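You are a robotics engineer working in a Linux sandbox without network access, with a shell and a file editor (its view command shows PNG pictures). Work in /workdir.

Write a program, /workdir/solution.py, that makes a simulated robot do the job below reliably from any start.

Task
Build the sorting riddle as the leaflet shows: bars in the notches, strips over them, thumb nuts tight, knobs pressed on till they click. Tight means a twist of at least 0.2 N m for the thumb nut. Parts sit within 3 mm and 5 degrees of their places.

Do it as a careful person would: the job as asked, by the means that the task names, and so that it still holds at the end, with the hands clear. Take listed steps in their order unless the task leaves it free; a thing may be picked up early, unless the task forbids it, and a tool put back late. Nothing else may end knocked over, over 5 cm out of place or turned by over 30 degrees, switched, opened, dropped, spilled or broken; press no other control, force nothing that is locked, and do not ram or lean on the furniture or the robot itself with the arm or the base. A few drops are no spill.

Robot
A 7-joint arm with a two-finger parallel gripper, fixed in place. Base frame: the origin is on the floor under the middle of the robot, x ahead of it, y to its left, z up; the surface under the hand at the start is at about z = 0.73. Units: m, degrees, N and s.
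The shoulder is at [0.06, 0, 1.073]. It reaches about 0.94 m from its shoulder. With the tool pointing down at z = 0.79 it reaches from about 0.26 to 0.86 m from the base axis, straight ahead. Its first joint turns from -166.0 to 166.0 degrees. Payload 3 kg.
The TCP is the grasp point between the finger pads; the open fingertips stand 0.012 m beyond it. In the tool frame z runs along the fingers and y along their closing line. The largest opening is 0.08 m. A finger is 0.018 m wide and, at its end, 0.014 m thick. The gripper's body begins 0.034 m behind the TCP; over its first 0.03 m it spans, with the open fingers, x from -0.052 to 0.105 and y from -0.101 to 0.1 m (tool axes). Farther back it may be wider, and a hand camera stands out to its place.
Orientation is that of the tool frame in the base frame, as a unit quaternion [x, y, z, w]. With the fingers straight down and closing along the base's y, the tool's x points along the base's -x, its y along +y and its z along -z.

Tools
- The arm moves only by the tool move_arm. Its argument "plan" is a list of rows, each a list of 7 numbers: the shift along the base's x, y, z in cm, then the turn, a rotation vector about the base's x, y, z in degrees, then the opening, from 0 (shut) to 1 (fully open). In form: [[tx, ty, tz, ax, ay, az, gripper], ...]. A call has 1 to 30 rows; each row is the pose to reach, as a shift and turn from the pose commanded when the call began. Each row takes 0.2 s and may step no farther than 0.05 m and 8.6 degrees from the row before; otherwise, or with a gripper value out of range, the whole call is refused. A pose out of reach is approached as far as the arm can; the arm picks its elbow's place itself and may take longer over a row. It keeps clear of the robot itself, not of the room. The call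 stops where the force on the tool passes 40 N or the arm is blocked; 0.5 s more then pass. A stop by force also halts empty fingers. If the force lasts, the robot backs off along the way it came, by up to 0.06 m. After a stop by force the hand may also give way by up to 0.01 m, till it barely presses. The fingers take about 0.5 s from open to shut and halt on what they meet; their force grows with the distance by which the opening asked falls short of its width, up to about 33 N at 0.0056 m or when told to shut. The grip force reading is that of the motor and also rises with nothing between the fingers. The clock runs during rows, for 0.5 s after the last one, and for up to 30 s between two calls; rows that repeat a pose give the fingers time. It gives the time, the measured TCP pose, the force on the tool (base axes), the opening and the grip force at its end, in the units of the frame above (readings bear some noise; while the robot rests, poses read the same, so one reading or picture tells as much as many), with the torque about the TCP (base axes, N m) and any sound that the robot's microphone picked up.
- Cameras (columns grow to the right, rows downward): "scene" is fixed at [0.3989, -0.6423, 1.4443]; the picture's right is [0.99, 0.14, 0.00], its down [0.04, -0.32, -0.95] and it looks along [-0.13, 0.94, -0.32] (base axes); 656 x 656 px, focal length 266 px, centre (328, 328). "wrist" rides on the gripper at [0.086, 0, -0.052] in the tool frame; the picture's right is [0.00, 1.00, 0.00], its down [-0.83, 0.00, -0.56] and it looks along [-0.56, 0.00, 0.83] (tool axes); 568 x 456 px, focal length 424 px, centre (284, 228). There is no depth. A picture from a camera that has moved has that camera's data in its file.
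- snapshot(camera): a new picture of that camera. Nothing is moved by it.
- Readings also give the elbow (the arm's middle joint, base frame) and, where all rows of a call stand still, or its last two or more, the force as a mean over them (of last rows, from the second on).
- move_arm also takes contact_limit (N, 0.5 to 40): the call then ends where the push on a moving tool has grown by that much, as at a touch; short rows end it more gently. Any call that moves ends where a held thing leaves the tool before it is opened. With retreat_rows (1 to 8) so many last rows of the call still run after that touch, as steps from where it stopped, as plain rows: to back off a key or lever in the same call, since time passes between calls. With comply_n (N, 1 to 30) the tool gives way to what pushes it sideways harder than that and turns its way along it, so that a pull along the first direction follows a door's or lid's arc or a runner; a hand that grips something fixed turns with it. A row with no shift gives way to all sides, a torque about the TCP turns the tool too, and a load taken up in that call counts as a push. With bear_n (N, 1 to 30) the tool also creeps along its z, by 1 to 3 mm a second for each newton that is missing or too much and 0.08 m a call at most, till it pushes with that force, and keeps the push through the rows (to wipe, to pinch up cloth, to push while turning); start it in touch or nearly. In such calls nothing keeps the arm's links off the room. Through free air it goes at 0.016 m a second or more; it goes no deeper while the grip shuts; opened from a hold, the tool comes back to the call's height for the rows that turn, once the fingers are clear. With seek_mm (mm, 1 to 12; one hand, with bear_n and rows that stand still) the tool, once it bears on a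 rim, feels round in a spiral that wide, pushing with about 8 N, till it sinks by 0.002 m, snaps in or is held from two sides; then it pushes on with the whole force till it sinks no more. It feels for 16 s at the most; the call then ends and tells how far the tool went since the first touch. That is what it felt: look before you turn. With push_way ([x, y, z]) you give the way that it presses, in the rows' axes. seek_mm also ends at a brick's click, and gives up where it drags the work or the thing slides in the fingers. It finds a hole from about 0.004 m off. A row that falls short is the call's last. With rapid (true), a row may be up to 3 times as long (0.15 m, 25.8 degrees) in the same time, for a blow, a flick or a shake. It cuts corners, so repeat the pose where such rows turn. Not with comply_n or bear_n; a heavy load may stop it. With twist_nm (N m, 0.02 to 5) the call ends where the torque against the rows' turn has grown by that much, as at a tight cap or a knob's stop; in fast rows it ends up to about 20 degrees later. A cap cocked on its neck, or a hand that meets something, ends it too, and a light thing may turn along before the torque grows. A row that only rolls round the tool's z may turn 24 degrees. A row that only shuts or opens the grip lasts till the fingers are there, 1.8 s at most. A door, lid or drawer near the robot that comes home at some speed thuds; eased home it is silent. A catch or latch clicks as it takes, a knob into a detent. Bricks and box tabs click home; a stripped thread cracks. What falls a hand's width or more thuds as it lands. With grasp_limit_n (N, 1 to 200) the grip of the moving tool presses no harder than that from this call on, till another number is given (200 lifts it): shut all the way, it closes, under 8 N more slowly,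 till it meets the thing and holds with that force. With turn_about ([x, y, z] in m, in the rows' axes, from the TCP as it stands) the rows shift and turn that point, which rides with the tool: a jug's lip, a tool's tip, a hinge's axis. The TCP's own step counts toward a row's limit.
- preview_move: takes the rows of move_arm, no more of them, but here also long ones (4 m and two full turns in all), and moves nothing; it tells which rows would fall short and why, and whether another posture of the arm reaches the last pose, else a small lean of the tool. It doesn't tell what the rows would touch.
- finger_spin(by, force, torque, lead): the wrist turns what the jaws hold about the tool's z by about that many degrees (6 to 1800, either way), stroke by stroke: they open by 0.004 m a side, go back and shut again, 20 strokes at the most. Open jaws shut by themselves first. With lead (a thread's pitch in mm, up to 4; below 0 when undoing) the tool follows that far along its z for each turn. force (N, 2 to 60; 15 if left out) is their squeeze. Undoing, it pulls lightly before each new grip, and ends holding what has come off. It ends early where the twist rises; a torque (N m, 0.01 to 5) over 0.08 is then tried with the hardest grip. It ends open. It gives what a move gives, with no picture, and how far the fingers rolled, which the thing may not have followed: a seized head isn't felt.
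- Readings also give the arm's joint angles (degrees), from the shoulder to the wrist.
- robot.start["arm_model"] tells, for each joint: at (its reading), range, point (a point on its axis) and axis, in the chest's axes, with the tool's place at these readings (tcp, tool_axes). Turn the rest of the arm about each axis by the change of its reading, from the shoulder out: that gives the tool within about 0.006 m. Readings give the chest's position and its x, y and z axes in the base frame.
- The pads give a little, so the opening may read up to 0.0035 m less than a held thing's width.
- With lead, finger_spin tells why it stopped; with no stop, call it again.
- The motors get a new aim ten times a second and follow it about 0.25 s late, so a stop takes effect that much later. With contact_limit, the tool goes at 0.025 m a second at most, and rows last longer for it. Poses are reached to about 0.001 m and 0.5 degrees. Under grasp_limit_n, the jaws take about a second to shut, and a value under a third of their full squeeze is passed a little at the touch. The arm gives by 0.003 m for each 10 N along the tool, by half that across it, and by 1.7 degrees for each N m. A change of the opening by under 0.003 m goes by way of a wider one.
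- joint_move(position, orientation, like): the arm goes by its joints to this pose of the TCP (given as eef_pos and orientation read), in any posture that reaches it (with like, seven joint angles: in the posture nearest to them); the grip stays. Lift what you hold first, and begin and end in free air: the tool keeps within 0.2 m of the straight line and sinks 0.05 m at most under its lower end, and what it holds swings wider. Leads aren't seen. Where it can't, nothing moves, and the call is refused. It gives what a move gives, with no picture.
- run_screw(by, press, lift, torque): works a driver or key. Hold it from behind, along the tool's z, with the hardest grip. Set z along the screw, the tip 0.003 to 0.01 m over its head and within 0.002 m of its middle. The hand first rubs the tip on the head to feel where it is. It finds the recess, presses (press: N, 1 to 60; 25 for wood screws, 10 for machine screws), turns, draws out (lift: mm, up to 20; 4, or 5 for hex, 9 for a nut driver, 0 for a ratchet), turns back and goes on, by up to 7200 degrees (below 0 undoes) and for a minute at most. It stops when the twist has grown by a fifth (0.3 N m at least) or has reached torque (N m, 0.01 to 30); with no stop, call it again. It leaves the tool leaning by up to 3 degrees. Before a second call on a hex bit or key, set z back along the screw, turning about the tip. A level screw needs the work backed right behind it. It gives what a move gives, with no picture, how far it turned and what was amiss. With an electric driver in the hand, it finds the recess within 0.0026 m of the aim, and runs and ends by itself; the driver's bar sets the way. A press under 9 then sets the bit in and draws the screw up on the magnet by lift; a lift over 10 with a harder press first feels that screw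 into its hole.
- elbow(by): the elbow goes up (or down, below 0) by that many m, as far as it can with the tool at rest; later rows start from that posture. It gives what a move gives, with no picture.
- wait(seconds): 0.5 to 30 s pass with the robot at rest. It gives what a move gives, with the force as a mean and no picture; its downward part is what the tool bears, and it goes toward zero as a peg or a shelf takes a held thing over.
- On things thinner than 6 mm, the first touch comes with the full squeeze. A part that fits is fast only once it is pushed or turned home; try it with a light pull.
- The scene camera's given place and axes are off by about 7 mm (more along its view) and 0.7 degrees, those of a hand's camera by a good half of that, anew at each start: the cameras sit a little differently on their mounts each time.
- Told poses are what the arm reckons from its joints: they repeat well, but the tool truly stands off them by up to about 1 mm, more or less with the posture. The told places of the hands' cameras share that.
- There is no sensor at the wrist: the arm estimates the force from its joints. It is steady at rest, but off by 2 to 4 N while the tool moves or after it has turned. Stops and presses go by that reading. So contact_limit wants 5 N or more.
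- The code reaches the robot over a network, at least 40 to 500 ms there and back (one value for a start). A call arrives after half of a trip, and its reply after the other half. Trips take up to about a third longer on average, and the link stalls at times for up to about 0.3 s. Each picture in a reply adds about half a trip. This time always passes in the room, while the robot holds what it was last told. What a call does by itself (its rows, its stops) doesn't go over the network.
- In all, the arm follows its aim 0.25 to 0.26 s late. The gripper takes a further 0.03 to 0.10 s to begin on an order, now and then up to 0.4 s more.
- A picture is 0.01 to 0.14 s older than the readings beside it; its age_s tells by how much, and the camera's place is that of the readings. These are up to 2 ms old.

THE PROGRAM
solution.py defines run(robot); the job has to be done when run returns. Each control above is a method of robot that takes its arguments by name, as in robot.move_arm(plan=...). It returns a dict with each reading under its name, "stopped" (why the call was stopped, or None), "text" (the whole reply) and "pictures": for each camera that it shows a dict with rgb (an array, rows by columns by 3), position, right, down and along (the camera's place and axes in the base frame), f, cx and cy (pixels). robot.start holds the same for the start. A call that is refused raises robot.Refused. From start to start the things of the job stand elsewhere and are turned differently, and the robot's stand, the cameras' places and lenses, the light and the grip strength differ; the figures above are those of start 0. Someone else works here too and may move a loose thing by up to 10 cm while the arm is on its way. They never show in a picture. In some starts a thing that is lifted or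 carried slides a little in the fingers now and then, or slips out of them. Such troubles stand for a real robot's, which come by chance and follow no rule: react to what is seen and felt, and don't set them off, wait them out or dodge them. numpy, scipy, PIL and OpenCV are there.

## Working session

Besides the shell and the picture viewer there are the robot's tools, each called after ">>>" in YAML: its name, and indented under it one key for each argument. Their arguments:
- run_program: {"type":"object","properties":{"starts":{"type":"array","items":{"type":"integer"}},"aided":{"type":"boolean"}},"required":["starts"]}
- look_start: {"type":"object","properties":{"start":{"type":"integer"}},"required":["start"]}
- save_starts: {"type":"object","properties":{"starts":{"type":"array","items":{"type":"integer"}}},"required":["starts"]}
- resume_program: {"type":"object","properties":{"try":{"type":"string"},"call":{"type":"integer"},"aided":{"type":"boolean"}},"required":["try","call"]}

Start 0 reads:
clock: 0.0
eef_pos: [0.3486, 0.4378, 1.0411]
orientation: [0.0, 1.0, 0.0, 0.0]
ft_force: [0.0, 0.0, 0.0]
wrist_torque: [0.0, 0.0, 0.0]
finger_gap: 0.08
grip_force: 0.1
joint angles: [56.4, -2.1, 0.2, 125.6, 0.0, 56.5, 56.6]
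elbow: [0.099, 0.059, 1.3919]
chest position: [0.0, -0.0001, 1.0729]
chest axes: [[1.0, 0.0, 0.0], [0.0, 1.0, 0.0], [0.0, 0.0, 1.0]]
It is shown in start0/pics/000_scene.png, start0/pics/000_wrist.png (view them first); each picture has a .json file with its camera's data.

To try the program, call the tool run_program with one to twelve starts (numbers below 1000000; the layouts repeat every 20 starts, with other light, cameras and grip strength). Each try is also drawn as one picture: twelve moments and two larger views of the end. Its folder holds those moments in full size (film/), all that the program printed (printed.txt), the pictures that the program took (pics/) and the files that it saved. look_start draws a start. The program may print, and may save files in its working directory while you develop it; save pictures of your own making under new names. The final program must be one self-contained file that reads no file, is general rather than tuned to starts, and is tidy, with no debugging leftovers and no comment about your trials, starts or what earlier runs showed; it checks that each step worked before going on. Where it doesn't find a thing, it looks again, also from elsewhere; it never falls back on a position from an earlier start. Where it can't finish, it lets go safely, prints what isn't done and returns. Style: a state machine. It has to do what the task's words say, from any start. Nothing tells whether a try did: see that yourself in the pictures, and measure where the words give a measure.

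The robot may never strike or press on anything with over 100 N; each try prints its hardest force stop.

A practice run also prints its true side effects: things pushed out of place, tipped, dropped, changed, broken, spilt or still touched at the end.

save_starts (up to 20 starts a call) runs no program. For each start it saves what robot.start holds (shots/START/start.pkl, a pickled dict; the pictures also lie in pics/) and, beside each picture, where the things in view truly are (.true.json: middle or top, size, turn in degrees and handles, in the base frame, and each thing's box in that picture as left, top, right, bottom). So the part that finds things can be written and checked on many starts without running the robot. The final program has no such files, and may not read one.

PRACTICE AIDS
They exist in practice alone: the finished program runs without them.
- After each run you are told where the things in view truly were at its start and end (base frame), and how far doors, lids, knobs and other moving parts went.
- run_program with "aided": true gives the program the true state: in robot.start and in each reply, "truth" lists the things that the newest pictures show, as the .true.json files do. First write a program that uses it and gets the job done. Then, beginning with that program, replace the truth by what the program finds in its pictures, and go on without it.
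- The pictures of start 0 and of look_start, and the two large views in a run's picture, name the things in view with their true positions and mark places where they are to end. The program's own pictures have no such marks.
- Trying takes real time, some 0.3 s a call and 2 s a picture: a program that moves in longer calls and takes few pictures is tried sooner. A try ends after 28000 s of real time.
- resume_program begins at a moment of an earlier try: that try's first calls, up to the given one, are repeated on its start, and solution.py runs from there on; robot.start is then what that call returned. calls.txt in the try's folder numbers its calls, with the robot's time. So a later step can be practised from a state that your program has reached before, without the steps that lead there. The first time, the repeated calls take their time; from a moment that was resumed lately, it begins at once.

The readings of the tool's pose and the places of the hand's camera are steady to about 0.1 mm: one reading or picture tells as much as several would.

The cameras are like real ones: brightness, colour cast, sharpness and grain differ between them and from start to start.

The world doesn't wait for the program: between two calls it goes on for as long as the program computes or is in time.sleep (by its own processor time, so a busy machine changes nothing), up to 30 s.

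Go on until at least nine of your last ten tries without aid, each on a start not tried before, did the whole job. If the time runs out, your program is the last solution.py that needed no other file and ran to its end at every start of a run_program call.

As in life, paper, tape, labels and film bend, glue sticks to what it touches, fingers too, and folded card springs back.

```bash
cd /workdir; ls -laR . | head -50; cat start0/pics/*.json; nproc; free -g
```

```text
.:
total 16
drwxr-xr-x  4 agent agent 4096 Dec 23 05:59 .
drwxr-xr-x 22 root  root  4096 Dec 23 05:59 ..
drwxr-xr-x  2 agent agent 4096 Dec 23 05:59 pics
drwxr-xr-x  3 agent agent 4096 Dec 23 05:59 start0

./pics:
total 8
drwxr-xr-x 2 agent agent 4096 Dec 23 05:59 .
drwxr-xr-x 4 agent agent 4096 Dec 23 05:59 ..

./start0:
total 12
drwxr-xr-x 3 agent agent 4096 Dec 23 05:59 .
drwxr-xr-x 4 agent agent 4096 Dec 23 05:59 ..
drwxr-xr-x 2 agent agent 4096 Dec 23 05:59 pics

./start0/pics:
total 952
drwxr-xr-x 2 agent agent   4096 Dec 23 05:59 .
drwxr-xr-x 3 agent agent   4096 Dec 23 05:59 ..
-rw-r--r-- 1 agent agent    198 Jan  1  1970 000_scene.json
-rw-r--r-- 1 agent agent 519944 Jan  1  1970 000_scene.png
-rw-r--r-- 1 agent agent    196 Jan  1  1970 000_wrist.json
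-rw-r--r-- 1 agent agent 434816 Jan  1  1970 000_wrist.png
{"position": [0.3989, -0.6423, 1.4443], "right": [0.9901, 0.1406, 0.0], "down": [0.0448, -0.3155, -0.9479], "along": [-0.1332, 0.9385, -0.3186], "f": 265.9, "cx": 328.0, "cy": 328.0, "age_s": 0.103}{"position": [0.2616, 0.4372, 1.0924], "right": [-0.0007, 1.0, -0.0018], "down": [0.8267, 0.0016, 0.5626], "along": [0.5627, -0.001, -0.8267], "f": 424.3, "cx": 284.0, "cy": 228.0, "age_s": 0.046}2
               total        used        free      shared  buff/cache   available
Mem:               3           0           3           0           0           3
Swap:              0           0           0
```

View /workdir/start0/pics/000_scene.png

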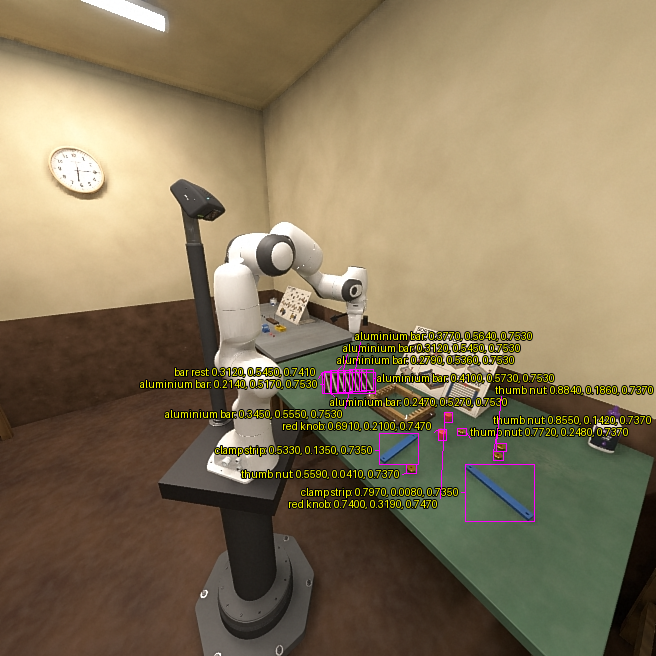

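View /workdir/start0/pics/000_wrist.png

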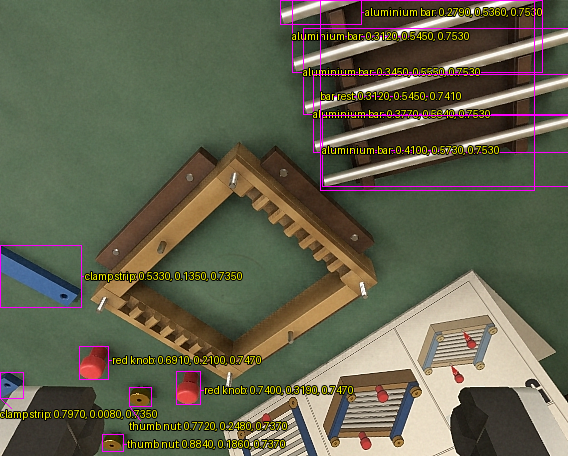

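>>> save_starts:
  starts: [0,1,2,3,4,5,6,7,8,9,10,11,12,13,14,15,16,17,18,19]

```text
shots/0: start.pkl, pics/000_scene.true.json, pics/000_wrist.true.json
shots/1: start.pkl, pics/000_scene.true.json, pics/000_wrist.true.json
shots/2: start.pkl, pics/000_scene.true.json, pics/000_wrist.true.json
shots/3: start.pkl, pics/000_scene.true.json, pics/000_wrist.true.json
shots/4: start.pkl, pics/000_scene.true.json, pics/000_wrist.true.json
shots/5: start.pkl, pics/000_scene.true.json, pics/000_wrist.true.json
shots/6: start.pkl, pics/000_scene.true.json, pics/000_wrist.true.json
shots/7: start.pkl, pics/000_scene.true.json, pics/000_wrist.true.json
shots/8: start.pkl, pics/000_scene.true.json, pics/000_wrist.true.json
shots/9: start.pkl, pics/000_scene.true.json, pics/000_wrist.true.json
shots/10: start.pkl, pics/000_scene.true.json, pics/000_wrist.true.json
shots/11: start.pkl, pics/000_scene.true.json, pics/000_wrist.true.json
shots/12: start.pkl, pics/000_scene.true.json, pics/000_wrist.true.json
shots/13: start.pkl, pics/000_scene.true.json, pics/000_wrist.true.json
shots/14: start.pkl, pics/000_scene.true.json, pics/000_wrist.true.json
shots/15: start.pkl, pics/000_scene.true.json, pics/000_wrist.true.json
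shots/16: start.pkl, pics/000_scene.true.json, pics/000_wrist.true.json
shots/17: start.pkl, pics/000_scene.true.json, pics/000_wrist.true.json
shots/18: start.pkl, pics/000_scene.true.json, pics/000_wrist.true.json
shots/19: start.pkl, pics/000_scene.true.json, pics/000_wrist.true.json
```

>>> look_start:
  start: 1

```text
clock: 0.0
eef_pos: [0.4846, 0.0179, 0.9946]
orientation: [0.0, 1.0, 0.0, -0.001]
ft_force: [0.0, 0.0, 0.0]
wrist_torque: [0.0, 0.0, 0.0]
finger_gap: 0.0802
grip_force: 0.1
joint angles: [2.1, -15.0, 0.3, 147.4, 0.1, 47.7, 2.3]
elbow: [0.0581, 0.0002, 1.4]
chest position: [-0.0001, 0.0, 1.073]
chest axes: [[1.0, 0.0, 0.0], [0.0, 1.0, 0.0], [0.0, 0.0, 1.0]]
pictures: runs/002_start1/pics/000_scene.png, runs/002_start1/pics/000_wrist.png
```

```bash
cd /workdir; ls -R shots/0 runs; cat shots/0/pics/000_scene.true.json; echo; cat shots/0/pics/000_wrist.true.json; python3 -c "
import pickle
d=pickle.load(open('shots/0/start.pkl','rb'))
for k,v in d.items():
    if k=='pictures':
        for c,p in v.items(): print(c,{a:(b if a!='rgb' else b.shape) for a,b in p.items()})
    else: print(k,repr(v))
"; python3 -V; pip list 2>/dev/null
```

```text
runs:
002_start1

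runs/002_start1:
pics

runs/002_start1/pics:
000_scene.json
000_scene.png
000_wrist.json
000_wrist.png

shots/0:
pics
start.pkl

shots/0/pics:
000_scene.json
000_scene.png
000_scene.true.json
000_wrist.json
000_wrist.png
000_wrist.true.json
{"time_s": 0.0, "things": [{"name": "aluminium bar", "centre": [0.214, 0.517, 0.753], "size": [0.01, 0.01, 0.206], "yaw": 45.0, "tilt": 90, "foot_top_z": [0.748, 0.758], "box": [324, 371, 331, 393]}, {"name": "aluminium bar", "centre": [0.247, 0.527, 0.753], "size": [0.01, 0.01, 0.206], "yaw": 45.0, "tilt": 90, "foot_top_z": [0.748, 0.758], "box": [330, 370, 338, 393]}, {"name": "aluminium bar", "centre": [0.279, 0.536, 0.753], "size": [0.01, 0.01, 0.206], "yaw": 45.0, "tilt": 90, "foot_top_z": [0.748, 0.758], "box": [337, 370, 345, 392]}, {"name": "aluminium bar", "centre": [0.312, 0.545, 0.753], "size": [0.01, 0.01, 0.206], "yaw": 45.0, "tilt": 90, "foot_top_z": [0.748, 0.758], "box": [343, 370, 352, 392]}, {"name": "aluminium bar", "centre": [0.345, 0.555, 0.753], "size": [0.01, 0.01, 0.206], "yaw": 45.0, "tilt": 90, "foot_top_z": [0.748, 0.758], "box": [349, 369, 359, 391]}, {"name": "aluminium bar", "centre": [0.377, 0.564, 0.753], "size": [0.01, 0.01, 0.206], "yaw": 45.0, "tilt": 90, "foot_top_z": [0.748, 0.758], "box": [355, 369, 366, 391]}, {"name": "aluminium bar", "centre": [0.41, 0.573, 0.753], "size": [0.01, 0.01, 0.206], "yaw": 45.0, "tilt": 90, "foot_top_z": [0.748, 0.758], "box": [361, 369, 373, 390]}, {"name": "clamp strip", "centre": [0.797, 0.008, 0.735], "size": [0.19, 0.024, 0.01], "yaw": 125.0, "tilt": 0, "foot_top_z": [0.73, 0.74], "box": [465, 464, 534, 521]}, {"name": "clamp strip", "centre": [0.533, 0.135, 0.735], "size": [0.19, 0.024, 0.01], "yaw": 48.0, "tilt": 0, "foot_top_z": [0.73, 0.74], "box": [379, 433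, 418, 464]}, {"name": "thumb nut", "centre": [0.772, 0.248, 0.737], "size": [0.026, 0.026, 0.015], "yaw": -27.0, "tilt": 0, "foot_top_z": [0.73, 0.745], "box": [457, 428, 466, 435]}, {"name": "thumb nut", "centre": [0.855, 0.142, 0.737], "size": [0.026, 0.026, 0.015], "yaw": 79.0, "tilt": 0, "foot_top_z": [0.73, 0.745], "box": [493, 451, 503, 460]}, {"name": "thumb nut", "centre": [0.884, 0.186, 0.737], "size": [0.026, 0.026, 0.015], "yaw": 155.0, "tilt": 0, "foot_top_z": [0.73, 0.745], "box": [496, 443, 506, 451]}, {"name": "thumb nut", "centre": [0.559, 0.041, 0.737], "size": [0.026, 0.026, 0.015], "yaw": -70.0, "tilt": 0, "foot_top_z": [0.73, 0.745], "box": [406, 464, 416, 473]}, {"name": "red knob", "centre": [0.691, 0.21, 0.747], "size": [0.028, 0.028, 0.034], "yaw": -76.0, "tilt": 0, "foot_top_z": [0.73, 0.764], "box": [438, 429, 446, 440]}, {"name": "red knob", "centre": [0.74, 0.319, 0.747], "size": [0.028, 0.028, 0.034], "yaw": -119.0, "tilt": 0, "foot_top_z": [0.73, 0.764], "box": [444, 412, 452, 422]}, {"name": "bar rest", "centre": [0.312, 0.545, 0.741], "size": [0.15, 0.244, 0.022], "yaw": -74.0, "tilt": 0, "foot_top_z": [0.73, 0.752], "box": [322, 372, 375, 393]}]}
{"time_s": 0.0, "things": [{"name": "aluminium bar", "centre": [0.214, 0.517, 0.753], "size": [0.01, 0.01, 0.206], "yaw": 45.0, "tilt": 90, "foot_top_z": [0.748, 0.758]}, {"name": "aluminium bar", "centre": [0.247, 0.527, 0.753], "size": [0.01, 0.01, 0.206], "yaw": 45.0, "tilt": 90, "foot_top_z": [0.748, 0.758]}, {"name": "aluminium bar", "centre": [0.279, 0.536, 0.753], "size": [0.01, 0.01, 0.206], "yaw": 45.0, "tilt": 90, "foot_top_z": [0.748, 0.758], "box": [280, 0, 361, 24]}, {"name": "aluminium bar", "centre": [0.312, 0.545, 0.753], "size": [0.01, 0.01, 0.206], "yaw": 45.0, "tilt": 90, "foot_top_z":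 [0.748, 0.758], "box": [292, 0, 542, 72]}, {"name": "aluminium bar", "centre": [0.345, 0.555, 0.753], "size": [0.01, 0.01, 0.206], "yaw": 45.0, "tilt": 90, "foot_top_z": [0.748, 0.758], "box": [303, 28, 568, 114]}, {"name": "aluminium bar", "centre": [0.377, 0.564, 0.753], "size": [0.01, 0.01, 0.206], "yaw": 45.0, "tilt": 90, "foot_top_z": [0.748, 0.758], "box": [313, 74, 568, 152]}, {"name": "aluminium bar", "centre": [0.41, 0.573, 0.753], "size": [0.01, 0.01, 0.206], "yaw": 45.0, "tilt": 90, "foot_top_z": [0.748, 0.758], "box": [322, 115, 568, 186]}, {"name": "clamp strip", "centre": [0.797, 0.008, 0.735], "size": [0.19, 0.024, 0.01], "yaw": 125.0, "tilt": 0, "foot_top_z": [0.73, 0.74], "box": [0, 372, 23, 398]}, {"name": "clamp strip", "centre": [0.533, 0.135, 0.735], "size": [0.19, 0.024, 0.01], "yaw": 48.0, "tilt": 0, "foot_top_z": [0.73, 0.74], "box": [0, 245, 81, 307]}, {"name": "thumb nut", "centre": [0.772, 0.248, 0.737], "size": [0.026, 0.026, 0.015], "yaw": -27.0, "tilt": 0, "foot_top_z": [0.73, 0.745], "box": [129, 387, 151, 406]}, {"name": "thumb nut", "centre": [0.855, 0.142, 0.737], "size": [0.026, 0.026, 0.015], "yaw": 79.0, "tilt": 0, "foot_top_z": [0.73, 0.745]}, {"name": "thumb nut", "centre": [0.884, 0.186, 0.737], "size": [0.026, 0.026, 0.015], "yaw": 155.0, "tilt": 0, "foot_top_z": [0.73, 0.745], "box": [102, 434, 123, 451]}, {"name": "thumb nut", "centre": [0.559, 0.041, 0.737], "size": [0.026, 0.026, 0.015], "yaw": -70.0, "tilt": 0, "foot_top_z": [0.73, 0.745]}, {"name": "red knob", "centre": [0.691, 0.21, 0.747], "size": [0.028, 0.028, 0.034], "yaw": -76.0, "tilt": 0, "foot_top_z": [0.73, 0.764], "box": [79, 346, 108, 379]}, {"name": "red knob", "centre": [0.74, 0.319, 0.747], "size": [0.028, 0.028, 0.034], "yaw": -119.0, "tilt": 0, "foot_top_z":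 [0.73, 0.764], "box": [176, 371, 200, 404]}, {"name": "bar rest", "centre": [0.312, 0.545, 0.741], "size": [0.15, 0.244, 0.022], "yaw": -74.0, "tilt": 0, "foot_top_z": [0.73, 0.752], "box": [320, 0, 534, 190]}]}stopped None
text 'clock: 0.0\neef_pos: [0.3486, 0.4378, 1.0411]\norientation: [0.0, 1.0, 0.0, 0.0]\nft_force: [0.0, 0.0, 0.0]\nwrist_torque: [0.0, 0.0, 0.0]\nfinger_gap: 0.08\ngrip_force: 0.1\njoint angles: [56.4, -2.1, 0.2, 125.6, 0.0, 56.5, 56.6]\nelbow: [0.099, 0.059, 1.3919]\nchest position: [0.0, -0.0001, 1.0729]\nchest axes: [[1.0, 0.0, 0.0], [0.0, 1.0, 0.0], [0.0, 0.0, 1.0]]'
clock 0.0
eef_pos [0.3486, 0.4378, 1.0411]
orientation [0.0, 1.0, 0.0, 0.0]
ft_force [0.0, 0.0, 0.0]
wrist_torque [0.0, 0.0, 0.0]
finger_gap 0.08
grip_force 0.1
joint angles [56.4, -2.1, 0.2, 125.6, 0.0, 56.5, 56.6]
elbow [0.099, 0.059, 1.3919]
chest position [0.0, -0.0001, 1.0729]
chest axes [[1.0, 0.0, 0.0], [0.0, 1.0, 0.0], [0.0, 0.0, 1.0]]
scene {'position': array([ 0.3989, -0.6423,  1.4443]), 'right': array([0.9901, 0.1406, 0.    ]), 'down': array([ 0.0448, -0.3155, -0.9479]), 'along': array([-0.1332,  0.9385, -0.3186]), 'f': 265.9, 'cx': 328.0, 'cy': 328.0, 'age_s': 0.103, 'rgb': (656, 656, 3)}
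wrist {'position': array([0.2616, 0.4372, 1.0924]), 'right': array([-7.0e-04,  1.0e+00, -1.8e-03]), 'down': array([0.8267, 0.0016, 0.5626]), 'along': array([ 0.5627, -0.001 , -0.8267]), 'f': 424.3, 'cx': 284.0, 'cy': 228.0, 'age_s': 0.046, 'rgb': (456, 568, 3)}
arm_model {'at': [56.4, -2.08, 0.19, 125.64, 0.02, 56.48, 56.56], 'range': [[-164.0, 164.0], [-99.0, 99.0], [-164.0, 164.0], [6.0, 174.0], [-164.0, 164.0], [-33.0, 179.0], [-209.0, 119.0]], 'point': [[0.06, 0.0, 0.0], [0.06, 0.0, 0.0], [0.0536, -0.0096, 0.3158], [0.099, 0.0592, 0.3188], [0.3004, 0.3644, 0.1753], [0.3004, 0.3644, 0.1753], [0.3488, 0.4378, 0.0682]], 'axis': [[0.0, 0.0, 1.0], [-0.8329, 0.5534, 0.0], [-0.0201, -0.0303, 0.9993], [-0.8347, 0.5507, -0.0001], [0.459, 0.6956, -0.5527], [-0.8346, 0.5508, 0.0001], [-0.0004, -0.0005, -1.0]], 'slides': [False, False, False, False, False, False, False], 'tcp': [0.3488, 0.4378, -0.0318], 'tool_axes': [[-1.0, -0.0003, 0.0004], [-0.0003, 1.0, -0.0005], [-0.0004, -0.0005, -1.0]]}
Python 3.13.15
```

View /workdir/runs/002_start1/pics/000_scene.png

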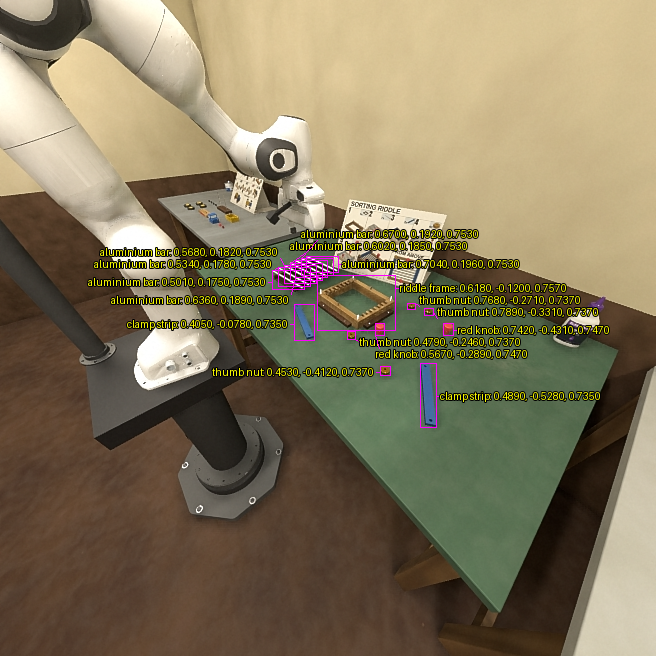

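View /workdir/runs/002_start1/pics/000_wrist.png

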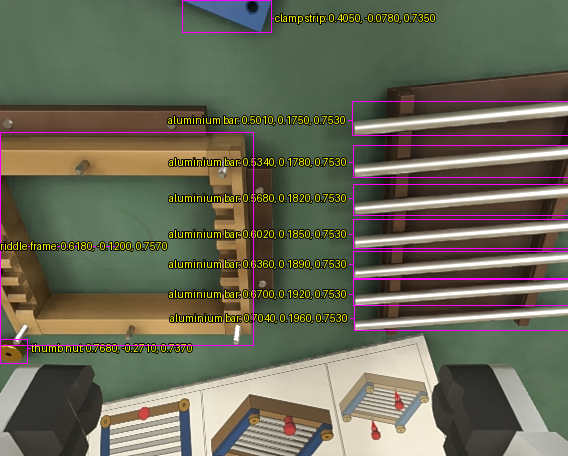

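```bash
cd /workdir; mkdir -p tmp; cat > tmp/mont.py <<'E'
import pickle, numpy as np, cv2, json
from PIL import Image
for cam,cols in (('wrist',4),('scene',4)):
  for part in range(2):
    ims=[]
    for s in range(part*10,part*10+10):
        d=pickle.load(open(f'shots/{s}/start.pkl','rb'))
        im=d['pictures'][cam]['rgb'].copy()
        im=cv2.resize(im,(480,int(480*im.shape[0]/im.shape[1])),interpolation=cv2.INTER_AREA)
        im=np.ascontiguousarray(im)
        cv2.putText(im,str(s),(5,25),0,1,(255,255,0),2)
        ims.append(im)
    h=max(i.shape[0] for i in ims)
    ims=[np.pad(i,((0,h-i.shape[0]),(0,0),(0,0))) for i in ims]
    while len(ims)%cols: ims.append(ims[0]*0)
    Image.fromarray(np.vstack([np.hstack(ims[i:i+cols]) for i in range(0,len(ims),cols)])).save(f'tmp/m_{cam}{part}.png')
for s in range(20):
    d=pickle.load(open(f'shots/{s}/start.pkl','rb'))
    print(s,d['eef_pos'],d['orientation'],d['joint angles'],d['chest position'],[ (c,p['rgb'].shape,p['f'],p['position']) for c,p in d['pictures'].items()])
    t={}
    for c in ('scene','wrist'):
        for th in json.load(open(f'shots/{s}/pics/000_{c}.true.json'))['things']:
            t[(th['name'],tuple(th['centre']))]=th
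    from collections import Counter
    print('   ',dict(Counter(k[0] for k in t)))
    for k,th in t.items():
        if k[0] in('riddle frame','bar rest','clamp strip') or k[0] not in ('aluminium bar','thumb nut','red knob'): print('      ',k[0],th['centre'],th['size'],th['yaw'], {a:b for a,b in th.items() if a not in('name','centre','size','yaw','box','tilt')})
E
python3 tmp/mont.py
```

```text
0 [0.3486, 0.4378, 1.0411] [0.0, 1.0, 0.0, 0.0] [56.4, -2.1, 0.2, 125.6, 0.0, 56.5, 56.6] [0.0, -0.0001, 1.0729] [('scene', (656, 656, 3), 265.9, array([ 0.3989, -0.6423,  1.4443])), ('wrist', (456, 568, 3), 424.3, array([0.2616, 0.4372, 1.0924]))]
    {'aluminium bar': 7, 'clamp strip': 2, 'thumb nut': 4, 'red knob': 2, 'bar rest': 1}
       clamp strip [0.797, 0.008, 0.735] [0.19, 0.024, 0.01] 125.0 {'foot_top_z': [0.73, 0.74]}
       clamp strip [0.533, 0.135, 0.735] [0.19, 0.024, 0.01] 48.0 {'foot_top_z': [0.73, 0.74]}
       bar rest [0.312, 0.545, 0.741] [0.15, 0.244, 0.022] -74.0 {'foot_top_z': [0.73, 0.752]}
1 [0.4846, 0.0179, 0.9946] [0.0, 1.0, 0.0, -0.001] [2.1, -15.0, 0.3, 147.4, 0.1, 47.7, 2.3] [-0.0001, 0.0, 1.073] [('scene', (656, 656, 3), 247.3, array([ 0.0538, -0.6452,  1.2816])), ('wrist', (456, 568, 3), 424.3, array([0.3996, 0.0173, 1.0459]))]
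    {'aluminium bar': 7, 'clamp strip': 2, 'thumb nut': 4, 'red knob': 2, 'riddle frame': 1}
       clamp strip [0.405, -0.078, 0.735] [0.19, 0.024, 0.01] 69.0 {'foot_top_z': [0.73, 0.74]}
       clamp strip [0.489, -0.528, 0.735] [0.19, 0.024, 0.01] 38.0 {'foot_top_z': [0.73, 0.74]}
       riddle frame [0.618, -0.12, 0.757] [0.224, 0.19, 0.055] -90.0 {'foot_top_z': [0.73, 0.785]}
2 [0.1477, 0.3551, 1.0619] [0.0, 1.0, 0.0, 0.0] [74.9, -32.0, 1.2, 151.3, 0.7, 60.7, 75.5] [-0.0001, 0.0, 1.073] [('scene', (656, 656, 3), 309.0, array([ 0.4015, -0.4944,  1.4411])), ('wrist', (456, 568, 3), 424.3, array([0.0621, 0.355 , 1.1132]))]
    {'aluminium bar': 7, 'clamp strip': 2, 'thumb nut': 4, 'red knob': 2, 'bar rest': 1}
       clamp strip [0.807, -0.035, 0.735] [0.19, 0.024, 0.01] -154.0 {'foot_top_z': [0.73, 0.74]}
       clamp strip [0.707, 0.197, 0.735] [0.19, 0.024, 0.01] 41.0 {'foot_top_z': [0.73, 0.74]}
       bar rest [0.378, 0.544, 0.741] [0.15, 0.244, 0.022] -62.0 {'foot_top_z': [0.73, 0.752]}
3 [0.1791, 0.3473, 1.0712] [-0.001, 1.0, 0.001, 0.001] [70.7, -32.3, 0.3, 150.1, 0.1, 62.2, 70.9] [-0.0, 0.0001, 1.073] [('scene', (656, 656, 3), 219.8, array([0.3988, 0.6437, 1.2743])), ('wrist', (456, 568, 3), 424.3, array([0.0921, 0.3464, 1.1217]))]
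    {'aluminium bar': 7, 'clamp strip': 2, 'thumb nut': 4, 'red knob': 2, 'bar rest': 1}
       clamp strip [0.588, 0.324, 0.735] [0.19, 0.024, 0.01] 43.0 {'foot_top_z': [0.73, 0.74]}
       clamp strip [0.712, 0.202, 0.735] [0.19, 0.024, 0.01] -49.0 {'foot_top_z': [0.73, 0.74]}
       bar rest [0.234, 0.58, 0.741] [0.15, 0.244, 0.022] -15.0 {'foot_top_z': [0.73, 0.752]}
4 [0.1414, 0.3771, 1.0829] [0.0, 1.0, 0.001, 0.0] [77.4, -29.2, 0.4, 146.0, 0.2, 63.2, 77.7] [-0.0, -0.0001, 1.0731] [('scene', (656, 656, 3), 260.9, array([0.3992, 0.6475, 1.4392])), ('wrist', (456, 568, 3), 424.3, array([0.0538, 0.377 , 1.1343]))]
    {'aluminium bar': 7, 'clamp strip': 2, 'thumb nut': 4, 'red knob': 2}
       clamp strip [0.329, 0.404, 0.735] [0.19, 0.024, 0.01] 148.0 {'foot_top_z': [0.73, 0.74]}
       clamp strip [0.469, 0.222, 0.735] [0.19, 0.024, 0.01] -82.0 {'foot_top_z': [0.73, 0.74]}
5 [0.1346, 0.5069, 0.9976] [0.0, 1.0, 0.001, 0.0] [80.8, -0.8, 0.8, 131.2, 0.0, 49.5, 81.5] [0.0001, 0.0, 1.0733] [('scene', (656, 656, 3), 246.8, array([ 0.3995, -0.6424,  1.4439])), ('wrist', (456, 568, 3), 424.3, array([0.0483, 0.5056, 1.0486]))]
    {'aluminium bar': 7, 'clamp strip': 2, 'thumb nut': 4, 'red knob': 2, 'riddle frame': 1}
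       clamp strip [0.178, 0.462, 0.735] [0.19, 0.024, 0.01] 106.0 {'foot_top_z': [0.73, 0.74]}
       clamp strip [0.532, 0.183, 0.735] [0.19, 0.024, 0.01] 137.0 {'foot_top_z': [0.73, 0.74]}
       riddle frame [0.38, 0.564, 0.757] [0.224, 0.19, 0.055] -45.0 {'foot_top_z': [0.73, 0.785]}
6 [0.1333, 0.4865, 1.0373] [-0.001, 1.0, 0.0, 0.0] [77.6, -7.2, 3.8, 132.2, 0.6, 55.0, 80.9] [0.0, -0.0, 1.0729] [('scene', (656, 656, 3), 314.1, array([0.3993, 0.6479, 1.4391])), ('wrist', (456, 568, 3), 424.3, array([0.0463, 0.4855, 1.0885]))]
    {'aluminium bar': 7, 'clamp strip': 2, 'thumb nut': 4, 'red knob': 2, 'bar rest': 1}
       clamp strip [0.578, 0.266, 0.735] [0.19, 0.024, 0.01] 36.0 {'foot_top_z': [0.73, 0.74]}
       clamp strip [0.606, 0.162, 0.735] [0.19, 0.024, 0.01] -134.0 {'foot_top_z': [0.73, 0.74]}
       bar rest [0.255, 0.652, 0.741] [0.15, 0.244, 0.022] -64.0 {'foot_top_z': [0.73, 0.752]}
7 [0.4755, 0.0972, 1.0301] [0.001, 1.0, 0.0, 0.0] [12.2, -18.0, 0.9, 144.5, 0.4, 53.5, 12.9] [0.0002, 0.0001, 1.073] [('scene', (656, 656, 3), 278.1, array([ 0.2238, -0.6412,  1.2819])), ('wrist', (456, 568, 3), 424.3, array([0.3888, 0.0981, 1.0812]))]
    {'aluminium bar': 7, 'clamp strip': 2, 'thumb nut': 4, 'red knob': 2, 'riddle frame': 1}
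       clamp strip [0.66, 0.26, 0.735] [0.19, 0.024, 0.01] 43.0 {'foot_top_z': [0.73, 0.74]}
       clamp strip [0.749, 0.256, 0.735] [0.19, 0.024, 0.01] 43.0 {'foot_top_z': [0.73, 0.74]}
       riddle frame [0.557, 0.388, 0.757] [0.224, 0.19, 0.055] -45.0 {'foot_top_z': [0.73, 0.785]}
8 [0.3234, 0.4574, 1.0751] [0.001, 1.0, 0.0, 0.0] [58.8, -3.5, 1.2, 122.1, 0.1, 61.4, 60.1] [0.0, 0.0001, 1.0728] [('scene', (656, 656, 3), 271.7, array([0.3996, 0.6456, 1.2801])), ('wrist', (456, 568, 3), 424.3, array([0.2373, 0.4572, 1.1253]))]
    {'aluminium bar': 7, 'clamp strip': 2, 'thumb nut': 4, 'red knob': 2, 'bar rest': 1}
       clamp strip [0.576, 0.014, 0.735] [0.19, 0.024, 0.01] 162.0 {'foot_top_z': [0.73, 0.74]}
       clamp strip [0.834, -0.026, 0.735] [0.19, 0.024, 0.01] -148.0 {'foot_top_z': [0.73, 0.74]}
       bar rest [0.404, 0.496, 0.741] [0.15, 0.244, 0.022] -44.0 {'foot_top_z': [0.73, 0.752]}
9 [0.5207, 0.1758, 1.0006] [0.0, 1.0, 0.0, 0.0] [20.0, -4.2, 0.9, 134.6, 0.1, 49.5, 20.8] [-0.0001, -0.0001, 1.0729] [('scene', (656, 656, 3), 307.7, array([ 0.2234, -0.4938,  1.2828])), ('wrist', (456, 568, 3), 424.3, array([0.4337, 0.1768, 1.052 ]))]
    {'aluminium bar': 7, 'clamp strip': 2, 'thumb nut': 4, 'red knob': 2, 'riddle frame': 1}
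       clamp strip [0.557, 0.315, 0.735] [0.19, 0.024, 0.01] -131.0 {'foot_top_z': [0.73, 0.74]}
       clamp strip [0.752, 0.061, 0.735] [0.19, 0.024, 0.01] -143.0 {'foot_top_z': [0.73, 0.74]}
       riddle frame [0.486, 0.458, 0.757] [0.224, 0.19, 0.055] -45.0 {'foot_top_z': [0.73, 0.785]}
10 [0.5124, 0.2022, 1.0269] [0.0, 1.0, 0.0, 0.0] [23.8, -5.9, 0.3, 132.3, 0.1, 53.5, 24.0] [-0.0001, -0.0, 1.0731] [('scene', (656, 656, 3), 288.9, array([0.0536, 0.4995, 1.4396])), ('wrist', (456, 568, 3), 424.3, array([0.4264, 0.2017, 1.0782]))]
    {'aluminium bar': 7, 'clamp strip': 2, 'thumb nut': 4, 'red knob': 2}
       clamp strip [0.468, 0.362, 0.735] [0.19, 0.024, 0.01] 53.0 {'foot_top_z': [0.73, 0.74]}
       clamp strip [0.556, 0.124, 0.735] [0.19, 0.024, 0.01] 28.0 {'foot_top_z': [0.73, 0.74]}
11 [0.1728, 0.5123, 0.9933] [0.0, 1.0, 0.0, 0.0] [76.6, 1.5, 1.0, 129.0, 0.0, 49.5, 77.6] [-0.0, -0.0001, 1.0729] [('scene', (656, 656, 3), 267.8, array([0.2218, 0.6475, 1.4394])), ('wrist', (456, 568, 3), 424.3, array([0.0854, 0.5124, 1.0448]))]
    {'aluminium bar': 7, 'clamp strip': 2, 'thumb nut': 4, 'red knob': 2, 'bar rest': 1}
       clamp strip [0.676, 0.273, 0.735] [0.19, 0.024, 0.01] -125.0 {'foot_top_z': [0.73, 0.74]}
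       clamp strip [0.379, 0.224, 0.735] [0.19, 0.024, 0.01] -31.0 {'foot_top_z': [0.73, 0.74]}
       bar rest [0.255, 0.706, 0.741] [0.15, 0.244, 0.022] -30.0 {'foot_top_z': [0.73, 0.752]}
12 [0.1993, 0.422, 1.0032] [0.0, 1.0, 0.0, 0.0] [70.9, -12.5, 0.8, 143.4, 0.2, 49.1, 71.5] [-0.0, -0.0001, 1.073] [('scene', (656, 656, 3), 272.6, array([ 0.2218, -0.4928,  1.4436])), ('wrist', (456, 568, 3), 424.3, array([0.1137, 0.4228, 1.0543]))]
    {'aluminium bar': 7, 'clamp strip': 2, 'thumb nut': 4, 'red knob': 2, 'bar rest': 1}
       clamp strip [0.607, 0.342, 0.735] [0.19, 0.024, 0.01] 45.0 {'foot_top_z': [0.73, 0.74]}
       clamp strip [0.428, 0.256, 0.735] [0.19, 0.024, 0.01] 150.0 {'foot_top_z': [0.73, 0.74]}
       bar rest [0.276, 0.635, 0.741] [0.15, 0.244, 0.022] -56.0 {'foot_top_z': [0.73, 0.752]}
13 [0.4528, -0.1924, 1.0287] [0.0, 1.0, 0.001, -0.001] [6.5, -18.6, -31.7, 142.4, -11.8, 54.4, -16.9] [0.0, 0.0, 1.0729] [('scene', (656, 656, 3), 302.5, array([0.2243, 0.496 , 1.2813])), ('wrist', (456, 568, 3), 424.3, array([ 0.3659, -0.1918,  1.0802]))]
    {'aluminium bar': 7, 'clamp strip': 2, 'thumb nut': 4, 'red knob': 2}
       clamp strip [0.592, 0.006, 0.735] [0.19, 0.024, 0.01] -175.0 {'foot_top_z': [0.73, 0.74]}
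       clamp strip [0.754, 0.041, 0.735] [0.19, 0.024, 0.01] 83.0 {'foot_top_z': [0.73, 0.74]}
14 [0.2321, 0.4338, 1.0139] [0.0, 1.0, 0.0, 0.0] [67.5, -9.7, 0.9, 138.6, 0.2, 51.0, 68.2] [0.0003, -0.0001, 1.073] [('scene', (656, 656, 3), 249.1, array([0.2217, 0.6475, 1.2793])), ('wrist', (456, 568, 3), 424.3, array([0.1461, 0.4348, 1.0655]))]
    {'aluminium bar': 7, 'clamp strip': 2, 'thumb nut': 4, 'red knob': 2, 'bar rest': 1}
       clamp strip [0.48, 0.148, 0.735] [0.19, 0.024, 0.01] 48.0 {'foot_top_z': [0.73, 0.74]}
       clamp strip [0.613, 0.171, 0.735] [0.19, 0.024, 0.01] 35.0 {'foot_top_z': [0.73, 0.74]}
       bar rest [0.304, 0.651, 0.741] [0.15, 0.244, 0.022] -74.0 {'foot_top_z': [0.73, 0.752]}
15 [0.523, 0.0725, 1.0308] [0.0, 1.0, 0.0, 0.0] [8.1, -10.7, 0.8, 137.0, 0.2, 53.7, 8.7] [-0.0001, 0.0, 1.073] [('scene', (656, 656, 3), 290.9, array([0.0555, 0.4988, 1.281 ])), ('wrist', (456, 568, 3), 424.3, array([0.436 , 0.0732, 1.0821]))]
    {'aluminium bar': 7, 'clamp strip': 2, 'thumb nut': 4, 'red knob': 2, 'riddle frame': 1}
       clamp strip [0.335, 0.281, 0.735] [0.19, 0.024, 0.01] -46.0 {'foot_top_z': [0.73, 0.74]}
       clamp strip [0.582, 0.188, 0.735] [0.19, 0.024, 0.01] -138.0 {'foot_top_z': [0.73, 0.74]}
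       riddle frame [0.557, 0.388, 0.757] [0.224, 0.19, 0.055] -45.0 {'foot_top_z': [0.73, 0.785]}
16 [0.1127, 0.47, 1.0222] [0.0, 1.0, 0.0, 0.0] [75.9, -9.4, 7.6, 136.9, 1.5, 52.4, 82.4] [0.0002, 0.0, 1.073] [('scene', (656, 656, 3), 252.0, array([ 0.3992, -0.642 ,  1.446 ])), ('wrist', (456, 568, 3), 424.3, array([0.0262, 0.469 , 1.0735]))]
    {'aluminium bar': 7, 'clamp strip': 2, 'thumb nut': 4, 'red knob': 2, 'bar rest': 1}
       clamp strip [0.247, 0.407, 0.735] [0.19, 0.024, 0.01] 164.0 {'foot_top_z': [0.73, 0.74]}
       clamp strip [0.402, 0.336, 0.735] [0.19, 0.024, 0.01] -148.0 {'foot_top_z': [0.73, 0.74]}
       bar rest [0.109, 0.685, 0.741] [0.15, 0.244, 0.022] -12.0 {'foot_top_z': [0.73, 0.752]}
17 [0.3543, -0.236, 1.0587] [0.0, 1.0, 0.0, 0.0] [-20.4, -30.8, -17.3, 149.6, -10.1, 60.4, -30.4] [0.0002, 0.0, 1.0731] [('scene', (656, 656, 3), 332.3, array([0.2234, 0.4945, 1.282 ])), ('wrist', (456, 568, 3), 424.3, array([ 0.2669, -0.2364,  1.1098]))]
    {'aluminium bar': 7, 'clamp strip': 2, 'thumb nut': 4, 'red knob': 2, 'riddle frame': 1}
       clamp strip [0.364, -0.18, 0.735] [0.19, 0.024, 0.01] 141.0 {'foot_top_z': [0.73, 0.74]}
       clamp strip [0.567, -0.281, 0.735] [0.19, 0.024, 0.01] 7.0 {'foot_top_z': [0.73, 0.74]}
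       riddle frame [0.618, -0.07, 0.757] [0.224, 0.19, 0.055] -90.0 {'foot_top_z': [0.73, 0.785]}
18 [0.3807, 0.3015, 1.0046] [0.0, 1.0, 0.001, 0.001] [42.2, -13.4, 1.0, 144.1, 0.3, 49.2, 43.0] [0.0001, 0.0, 1.073] [('scene', (656, 656, 3), 277.6, array([ 0.0533, -0.4948,  1.4416])), ('wrist', (456, 568, 3), 424.3, array([0.2953, 0.3013, 1.0554]))]
    {'aluminium bar': 7, 'clamp strip': 2, 'thumb nut': 4, 'red knob': 2, 'bar rest': 1}
       clamp strip [0.657, -0.222, 0.735] [0.19, 0.024, 0.01] -155.0 {'foot_top_z': [0.73, 0.74]}
       clamp strip [0.569, -0.412, 0.735] [0.19, 0.024, 0.01] -175.0 {'foot_top_z': [0.73, 0.74]}
       bar rest [0.543, 0.248, 0.741] [0.15, 0.244, 0.022] -108.0 {'foot_top_z': [0.73, 0.752]}
19 [0.4476, 0.0764, 1.0643] [-0.001, 1.0, 0.0, 0.0] [9.9, -26.4, 1.2, 146.5, 0.6, 59.9, 10.6] [-0.0001, 0.0001, 1.073] [('scene', (656, 656, 3), 238.6, array([0.0551, 0.4987, 1.2807])), ('wrist', (456, 568, 3), 424.3, array([0.3618, 0.0762, 1.1137]))]
    {'aluminium bar': 7, 'clamp strip': 2, 'thumb nut': 4, 'red knob': 2}
       clamp strip [0.829, 0.036, 0.735] [0.19, 0.024, 0.01] 25.0 {'foot_top_z': [0.73, 0.74]}
       clamp strip [0.802, 0.324, 0.735] [0.19, 0.024, 0.01] 157.0 {'foot_top_z': [0.73, 0.74]}
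```

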